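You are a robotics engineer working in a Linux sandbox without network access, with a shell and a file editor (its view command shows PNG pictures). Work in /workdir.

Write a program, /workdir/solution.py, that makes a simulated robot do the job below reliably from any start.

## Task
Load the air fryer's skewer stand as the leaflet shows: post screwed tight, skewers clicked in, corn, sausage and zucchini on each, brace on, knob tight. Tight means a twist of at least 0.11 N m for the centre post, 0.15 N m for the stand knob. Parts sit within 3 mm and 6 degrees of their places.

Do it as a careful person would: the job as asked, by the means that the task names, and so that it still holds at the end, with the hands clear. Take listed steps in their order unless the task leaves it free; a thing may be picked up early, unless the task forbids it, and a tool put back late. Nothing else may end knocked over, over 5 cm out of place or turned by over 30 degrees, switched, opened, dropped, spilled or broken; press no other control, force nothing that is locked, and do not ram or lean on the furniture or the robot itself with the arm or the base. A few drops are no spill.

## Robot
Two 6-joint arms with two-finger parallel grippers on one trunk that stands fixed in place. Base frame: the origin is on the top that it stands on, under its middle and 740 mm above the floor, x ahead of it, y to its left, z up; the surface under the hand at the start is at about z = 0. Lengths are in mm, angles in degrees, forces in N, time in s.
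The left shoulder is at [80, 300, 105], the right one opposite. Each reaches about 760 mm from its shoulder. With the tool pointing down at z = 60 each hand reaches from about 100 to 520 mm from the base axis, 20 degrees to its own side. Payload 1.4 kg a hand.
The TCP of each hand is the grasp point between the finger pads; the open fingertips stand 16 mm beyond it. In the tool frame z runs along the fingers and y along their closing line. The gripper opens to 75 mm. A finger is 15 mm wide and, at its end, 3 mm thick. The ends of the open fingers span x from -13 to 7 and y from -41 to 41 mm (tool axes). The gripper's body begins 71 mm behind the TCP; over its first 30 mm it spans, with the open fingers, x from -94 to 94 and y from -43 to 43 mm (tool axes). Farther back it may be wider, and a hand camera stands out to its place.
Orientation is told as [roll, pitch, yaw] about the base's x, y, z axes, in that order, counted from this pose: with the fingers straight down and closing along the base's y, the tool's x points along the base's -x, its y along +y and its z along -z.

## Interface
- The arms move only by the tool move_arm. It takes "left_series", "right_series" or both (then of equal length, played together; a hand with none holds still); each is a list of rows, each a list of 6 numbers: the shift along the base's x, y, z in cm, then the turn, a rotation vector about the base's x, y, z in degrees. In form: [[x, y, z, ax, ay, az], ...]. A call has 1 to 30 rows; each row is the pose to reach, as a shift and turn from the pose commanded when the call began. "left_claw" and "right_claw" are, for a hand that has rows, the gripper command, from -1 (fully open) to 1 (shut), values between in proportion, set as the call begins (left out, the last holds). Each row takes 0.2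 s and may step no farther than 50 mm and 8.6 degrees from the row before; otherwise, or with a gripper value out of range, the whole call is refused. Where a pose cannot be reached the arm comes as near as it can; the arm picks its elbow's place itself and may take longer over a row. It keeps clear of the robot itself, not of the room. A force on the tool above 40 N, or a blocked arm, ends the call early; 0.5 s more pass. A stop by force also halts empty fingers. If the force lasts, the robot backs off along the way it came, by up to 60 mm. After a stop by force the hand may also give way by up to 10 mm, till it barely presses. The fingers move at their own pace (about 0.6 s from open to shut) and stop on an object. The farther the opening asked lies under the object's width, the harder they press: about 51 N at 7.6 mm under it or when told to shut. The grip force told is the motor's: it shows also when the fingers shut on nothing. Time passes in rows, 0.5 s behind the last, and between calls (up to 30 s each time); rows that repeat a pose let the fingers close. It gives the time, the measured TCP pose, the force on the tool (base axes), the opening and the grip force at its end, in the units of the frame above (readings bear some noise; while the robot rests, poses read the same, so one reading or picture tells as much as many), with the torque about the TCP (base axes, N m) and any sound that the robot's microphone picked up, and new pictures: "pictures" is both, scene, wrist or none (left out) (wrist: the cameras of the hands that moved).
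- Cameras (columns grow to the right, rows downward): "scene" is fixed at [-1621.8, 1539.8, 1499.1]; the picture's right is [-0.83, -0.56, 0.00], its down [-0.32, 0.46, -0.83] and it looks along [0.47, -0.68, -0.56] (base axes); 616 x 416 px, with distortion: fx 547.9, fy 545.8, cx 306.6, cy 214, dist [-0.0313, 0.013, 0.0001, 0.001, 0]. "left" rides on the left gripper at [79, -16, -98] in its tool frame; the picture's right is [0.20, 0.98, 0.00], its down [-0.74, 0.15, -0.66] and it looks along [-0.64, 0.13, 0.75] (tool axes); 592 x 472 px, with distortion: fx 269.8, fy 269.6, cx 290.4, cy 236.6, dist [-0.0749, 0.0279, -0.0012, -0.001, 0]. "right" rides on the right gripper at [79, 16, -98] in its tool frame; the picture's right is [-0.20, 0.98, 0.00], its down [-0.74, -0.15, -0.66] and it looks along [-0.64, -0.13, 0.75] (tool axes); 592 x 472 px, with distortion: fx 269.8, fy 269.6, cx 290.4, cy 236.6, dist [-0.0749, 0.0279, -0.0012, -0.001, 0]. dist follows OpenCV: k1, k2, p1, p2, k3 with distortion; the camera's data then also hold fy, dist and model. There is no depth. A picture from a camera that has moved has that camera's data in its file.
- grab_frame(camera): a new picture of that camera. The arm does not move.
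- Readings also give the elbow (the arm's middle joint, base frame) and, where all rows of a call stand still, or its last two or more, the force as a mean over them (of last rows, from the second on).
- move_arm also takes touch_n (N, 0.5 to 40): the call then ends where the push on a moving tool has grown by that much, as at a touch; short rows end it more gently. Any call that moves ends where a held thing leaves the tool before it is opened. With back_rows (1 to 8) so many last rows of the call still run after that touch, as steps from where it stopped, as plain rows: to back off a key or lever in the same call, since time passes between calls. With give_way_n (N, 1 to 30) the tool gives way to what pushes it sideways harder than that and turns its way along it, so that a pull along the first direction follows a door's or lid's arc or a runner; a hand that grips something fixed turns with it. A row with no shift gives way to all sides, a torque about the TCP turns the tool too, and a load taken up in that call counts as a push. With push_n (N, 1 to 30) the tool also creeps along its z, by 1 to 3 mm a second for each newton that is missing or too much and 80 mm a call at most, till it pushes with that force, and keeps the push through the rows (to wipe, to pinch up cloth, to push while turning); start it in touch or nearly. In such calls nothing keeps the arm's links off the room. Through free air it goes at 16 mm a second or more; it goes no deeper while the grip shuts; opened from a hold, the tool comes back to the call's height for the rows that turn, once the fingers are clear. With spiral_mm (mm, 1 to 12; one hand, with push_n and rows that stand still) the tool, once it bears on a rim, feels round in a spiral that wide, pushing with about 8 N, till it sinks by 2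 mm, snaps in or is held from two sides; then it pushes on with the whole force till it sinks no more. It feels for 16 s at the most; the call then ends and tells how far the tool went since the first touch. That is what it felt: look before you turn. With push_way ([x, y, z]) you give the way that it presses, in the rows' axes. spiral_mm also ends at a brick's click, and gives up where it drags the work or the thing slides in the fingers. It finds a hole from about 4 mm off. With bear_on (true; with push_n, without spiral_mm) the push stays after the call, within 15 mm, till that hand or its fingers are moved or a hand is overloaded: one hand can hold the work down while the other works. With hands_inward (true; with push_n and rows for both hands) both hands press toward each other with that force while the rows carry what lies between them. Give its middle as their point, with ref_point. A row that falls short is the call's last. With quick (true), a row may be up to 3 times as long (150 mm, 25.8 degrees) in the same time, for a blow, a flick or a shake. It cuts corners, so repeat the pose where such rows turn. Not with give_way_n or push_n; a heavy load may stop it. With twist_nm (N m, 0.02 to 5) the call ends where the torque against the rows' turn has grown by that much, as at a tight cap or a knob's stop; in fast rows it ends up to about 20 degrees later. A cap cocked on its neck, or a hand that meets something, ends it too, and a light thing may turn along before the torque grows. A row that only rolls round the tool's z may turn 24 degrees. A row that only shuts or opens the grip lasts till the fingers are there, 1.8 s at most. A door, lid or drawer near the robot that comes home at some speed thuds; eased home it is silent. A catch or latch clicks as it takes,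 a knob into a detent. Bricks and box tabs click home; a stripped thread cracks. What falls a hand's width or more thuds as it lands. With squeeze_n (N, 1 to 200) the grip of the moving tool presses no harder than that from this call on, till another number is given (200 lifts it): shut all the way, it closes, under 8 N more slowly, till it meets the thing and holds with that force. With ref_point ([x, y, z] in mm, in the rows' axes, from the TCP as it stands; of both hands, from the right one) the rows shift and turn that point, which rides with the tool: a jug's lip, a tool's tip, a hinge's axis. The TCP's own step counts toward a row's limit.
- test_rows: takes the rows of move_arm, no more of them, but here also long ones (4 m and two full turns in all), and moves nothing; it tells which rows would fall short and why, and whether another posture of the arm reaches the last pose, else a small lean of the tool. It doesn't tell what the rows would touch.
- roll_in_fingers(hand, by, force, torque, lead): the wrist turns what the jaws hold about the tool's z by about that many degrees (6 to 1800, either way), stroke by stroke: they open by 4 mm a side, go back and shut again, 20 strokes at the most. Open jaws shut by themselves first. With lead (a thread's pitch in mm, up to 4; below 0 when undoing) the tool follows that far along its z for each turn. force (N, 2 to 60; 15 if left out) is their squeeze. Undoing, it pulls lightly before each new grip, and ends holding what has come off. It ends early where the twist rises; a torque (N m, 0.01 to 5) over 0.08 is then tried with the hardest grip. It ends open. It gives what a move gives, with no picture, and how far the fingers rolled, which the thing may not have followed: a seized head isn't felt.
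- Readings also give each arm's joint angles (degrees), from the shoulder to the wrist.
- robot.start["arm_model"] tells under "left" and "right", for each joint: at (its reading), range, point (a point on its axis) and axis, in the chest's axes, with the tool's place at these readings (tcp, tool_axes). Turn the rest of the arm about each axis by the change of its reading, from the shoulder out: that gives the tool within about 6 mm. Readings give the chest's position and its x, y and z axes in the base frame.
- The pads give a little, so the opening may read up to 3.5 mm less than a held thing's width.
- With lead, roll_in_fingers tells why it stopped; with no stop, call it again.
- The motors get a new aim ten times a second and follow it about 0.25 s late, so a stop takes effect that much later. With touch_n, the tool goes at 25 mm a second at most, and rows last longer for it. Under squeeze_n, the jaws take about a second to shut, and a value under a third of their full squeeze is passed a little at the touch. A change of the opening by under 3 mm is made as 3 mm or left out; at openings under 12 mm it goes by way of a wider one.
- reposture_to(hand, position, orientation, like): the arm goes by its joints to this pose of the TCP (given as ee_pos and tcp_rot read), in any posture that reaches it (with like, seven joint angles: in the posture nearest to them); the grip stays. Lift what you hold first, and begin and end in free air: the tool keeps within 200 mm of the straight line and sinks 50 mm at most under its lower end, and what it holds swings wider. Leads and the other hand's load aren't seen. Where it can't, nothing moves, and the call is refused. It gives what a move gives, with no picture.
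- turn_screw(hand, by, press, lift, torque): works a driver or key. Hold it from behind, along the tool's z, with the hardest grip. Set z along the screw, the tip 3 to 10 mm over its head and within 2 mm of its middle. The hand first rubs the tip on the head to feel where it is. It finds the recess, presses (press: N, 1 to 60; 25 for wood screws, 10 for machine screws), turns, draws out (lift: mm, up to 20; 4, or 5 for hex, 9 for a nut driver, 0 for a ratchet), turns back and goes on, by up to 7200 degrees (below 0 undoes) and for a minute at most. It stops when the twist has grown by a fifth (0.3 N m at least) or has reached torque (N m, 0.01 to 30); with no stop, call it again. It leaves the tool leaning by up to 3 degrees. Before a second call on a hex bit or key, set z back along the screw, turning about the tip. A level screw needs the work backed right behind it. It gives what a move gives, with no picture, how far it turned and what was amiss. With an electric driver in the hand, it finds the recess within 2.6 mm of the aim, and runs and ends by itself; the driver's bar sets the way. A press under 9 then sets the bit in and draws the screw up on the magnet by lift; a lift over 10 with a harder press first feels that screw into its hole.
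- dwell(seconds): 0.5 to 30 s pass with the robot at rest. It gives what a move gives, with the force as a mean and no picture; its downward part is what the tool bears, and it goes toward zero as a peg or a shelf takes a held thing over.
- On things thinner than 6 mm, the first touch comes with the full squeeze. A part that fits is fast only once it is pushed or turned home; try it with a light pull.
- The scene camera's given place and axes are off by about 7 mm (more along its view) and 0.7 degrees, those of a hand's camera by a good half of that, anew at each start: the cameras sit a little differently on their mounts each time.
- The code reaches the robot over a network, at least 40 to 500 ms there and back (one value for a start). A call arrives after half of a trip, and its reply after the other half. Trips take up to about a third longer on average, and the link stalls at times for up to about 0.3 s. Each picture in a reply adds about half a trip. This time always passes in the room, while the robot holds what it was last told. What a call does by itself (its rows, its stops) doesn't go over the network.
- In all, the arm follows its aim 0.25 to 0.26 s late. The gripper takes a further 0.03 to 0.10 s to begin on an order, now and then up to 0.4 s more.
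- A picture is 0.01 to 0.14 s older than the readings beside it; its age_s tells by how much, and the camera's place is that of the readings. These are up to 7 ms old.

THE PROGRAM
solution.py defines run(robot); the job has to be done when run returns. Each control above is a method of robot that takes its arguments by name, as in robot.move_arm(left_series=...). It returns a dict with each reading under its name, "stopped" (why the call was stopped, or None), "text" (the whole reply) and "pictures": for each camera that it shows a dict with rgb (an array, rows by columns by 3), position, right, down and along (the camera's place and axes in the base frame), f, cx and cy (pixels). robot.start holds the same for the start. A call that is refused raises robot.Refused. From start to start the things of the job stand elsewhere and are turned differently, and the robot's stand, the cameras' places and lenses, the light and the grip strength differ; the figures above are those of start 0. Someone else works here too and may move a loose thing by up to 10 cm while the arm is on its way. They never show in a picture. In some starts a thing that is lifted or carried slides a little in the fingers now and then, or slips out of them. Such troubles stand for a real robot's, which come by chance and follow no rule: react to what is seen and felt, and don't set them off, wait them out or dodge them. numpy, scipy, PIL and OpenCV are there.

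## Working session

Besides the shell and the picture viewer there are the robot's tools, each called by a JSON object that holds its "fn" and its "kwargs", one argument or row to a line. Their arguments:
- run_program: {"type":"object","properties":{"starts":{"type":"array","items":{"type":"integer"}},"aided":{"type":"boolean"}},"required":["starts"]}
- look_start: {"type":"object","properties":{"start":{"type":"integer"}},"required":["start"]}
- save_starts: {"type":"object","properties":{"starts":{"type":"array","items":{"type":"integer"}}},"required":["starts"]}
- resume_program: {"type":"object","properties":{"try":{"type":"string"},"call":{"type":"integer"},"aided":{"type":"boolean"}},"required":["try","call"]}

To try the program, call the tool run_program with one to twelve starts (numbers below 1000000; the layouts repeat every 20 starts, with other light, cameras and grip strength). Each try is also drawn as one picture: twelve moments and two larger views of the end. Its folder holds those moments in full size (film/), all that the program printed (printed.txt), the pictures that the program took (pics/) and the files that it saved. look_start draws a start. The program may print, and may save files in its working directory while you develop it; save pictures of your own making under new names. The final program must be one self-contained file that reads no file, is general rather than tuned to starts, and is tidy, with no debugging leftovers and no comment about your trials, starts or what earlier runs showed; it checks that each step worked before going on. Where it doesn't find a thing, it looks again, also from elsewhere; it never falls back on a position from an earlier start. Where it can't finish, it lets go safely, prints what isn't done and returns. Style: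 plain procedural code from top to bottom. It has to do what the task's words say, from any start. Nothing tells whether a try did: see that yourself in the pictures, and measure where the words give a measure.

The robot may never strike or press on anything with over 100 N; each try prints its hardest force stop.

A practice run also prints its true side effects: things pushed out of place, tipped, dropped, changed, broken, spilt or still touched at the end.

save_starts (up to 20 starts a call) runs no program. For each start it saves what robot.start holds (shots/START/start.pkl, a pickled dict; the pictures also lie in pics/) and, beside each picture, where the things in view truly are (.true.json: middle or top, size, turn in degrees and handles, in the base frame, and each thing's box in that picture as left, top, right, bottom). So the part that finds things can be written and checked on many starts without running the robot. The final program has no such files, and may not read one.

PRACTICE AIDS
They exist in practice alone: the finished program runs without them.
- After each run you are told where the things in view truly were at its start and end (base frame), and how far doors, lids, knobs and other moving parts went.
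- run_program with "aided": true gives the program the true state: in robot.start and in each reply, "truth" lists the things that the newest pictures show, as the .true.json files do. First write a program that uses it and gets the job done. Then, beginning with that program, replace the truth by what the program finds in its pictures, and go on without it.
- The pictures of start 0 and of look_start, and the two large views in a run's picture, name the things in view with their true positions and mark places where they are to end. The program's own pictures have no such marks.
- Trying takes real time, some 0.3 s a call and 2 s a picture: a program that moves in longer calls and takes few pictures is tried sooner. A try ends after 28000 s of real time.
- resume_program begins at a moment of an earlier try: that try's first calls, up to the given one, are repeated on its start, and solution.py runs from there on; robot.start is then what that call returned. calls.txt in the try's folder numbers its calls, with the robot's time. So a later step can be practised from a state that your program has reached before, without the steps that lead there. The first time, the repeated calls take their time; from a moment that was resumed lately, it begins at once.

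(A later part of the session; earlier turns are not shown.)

View /tmp/b308.png

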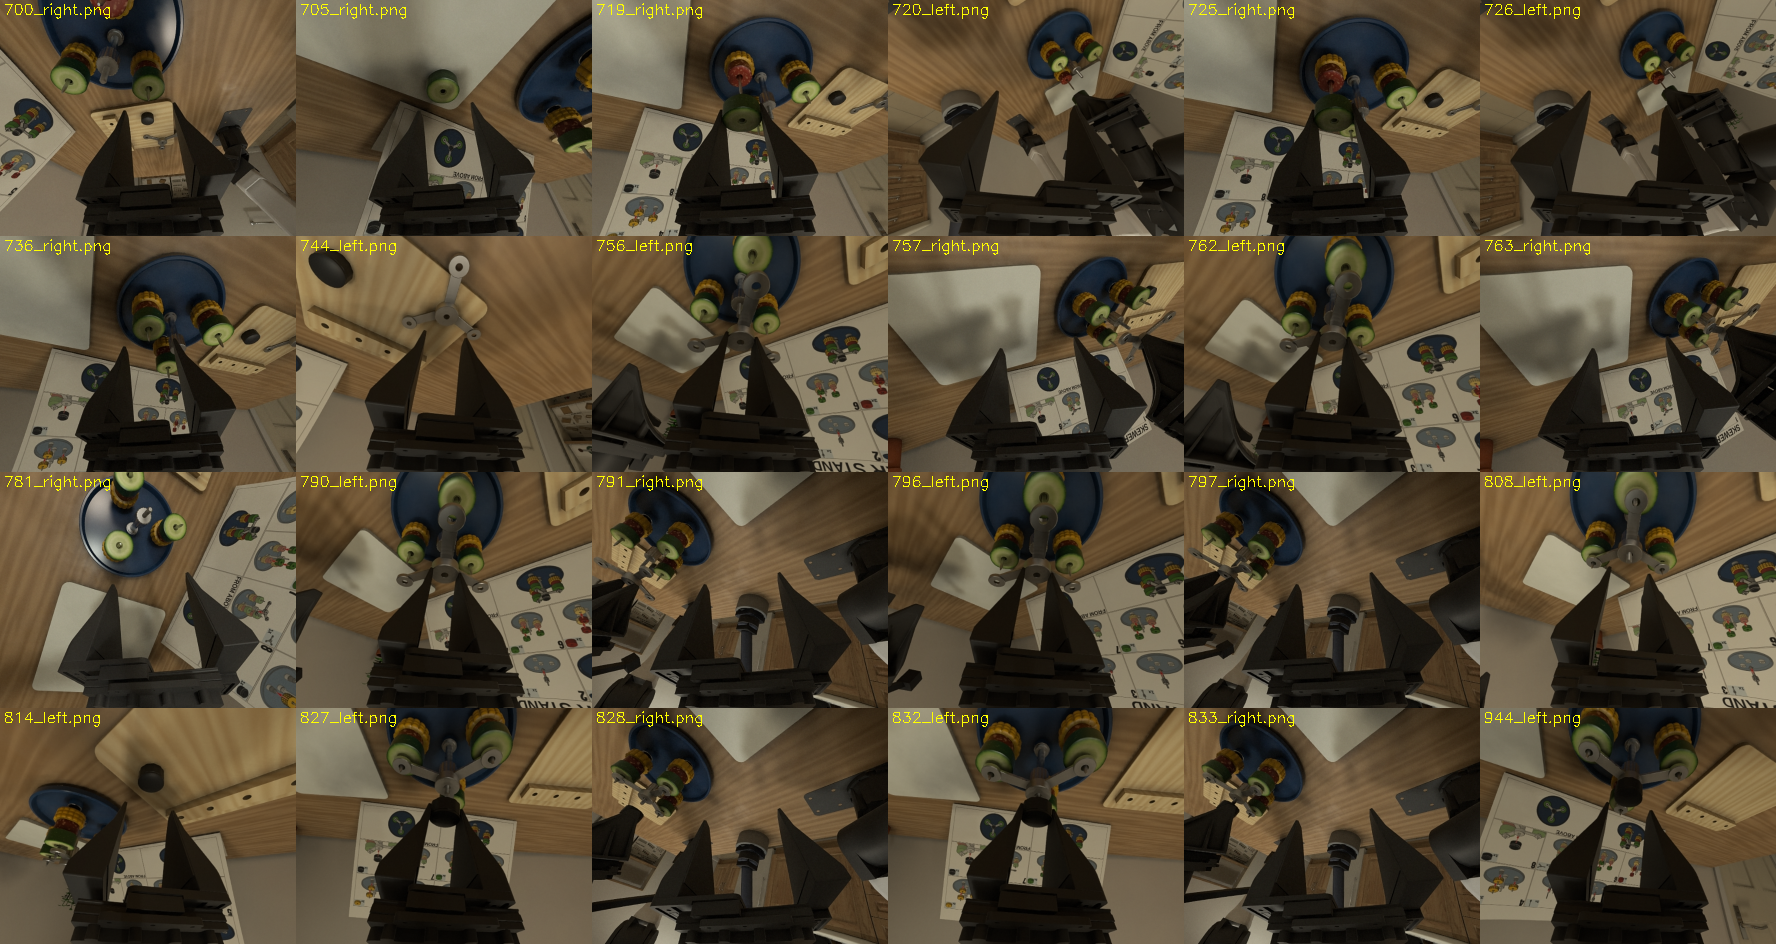

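View /tmp/b319.png

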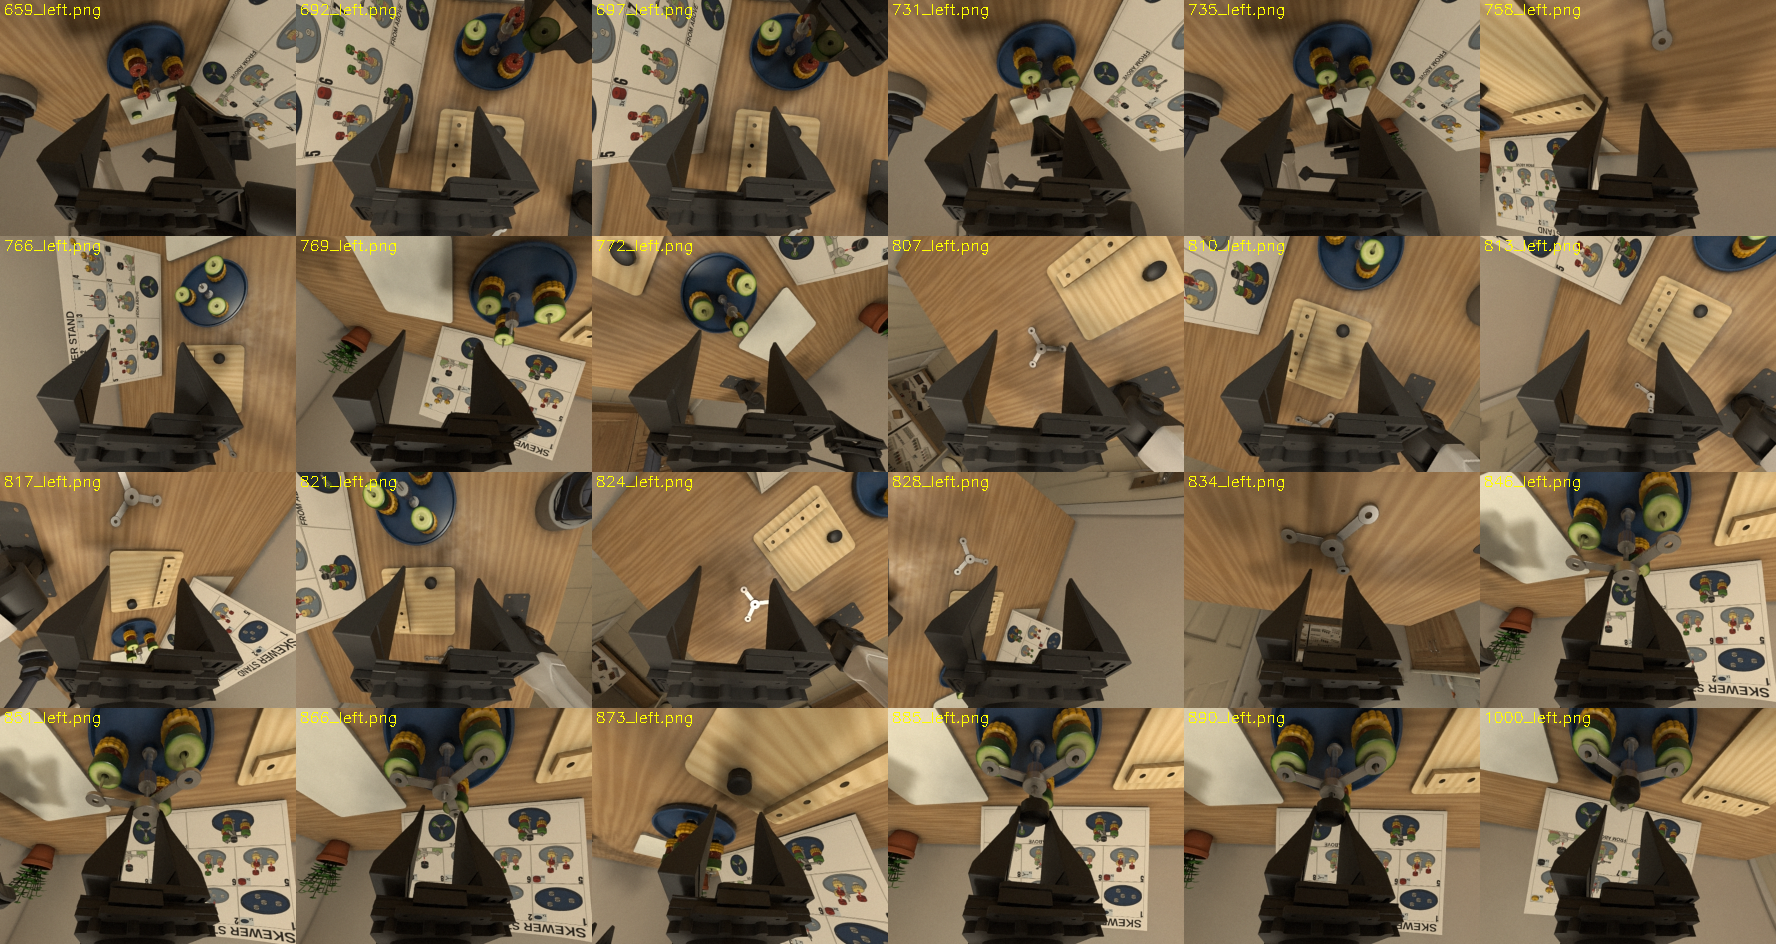

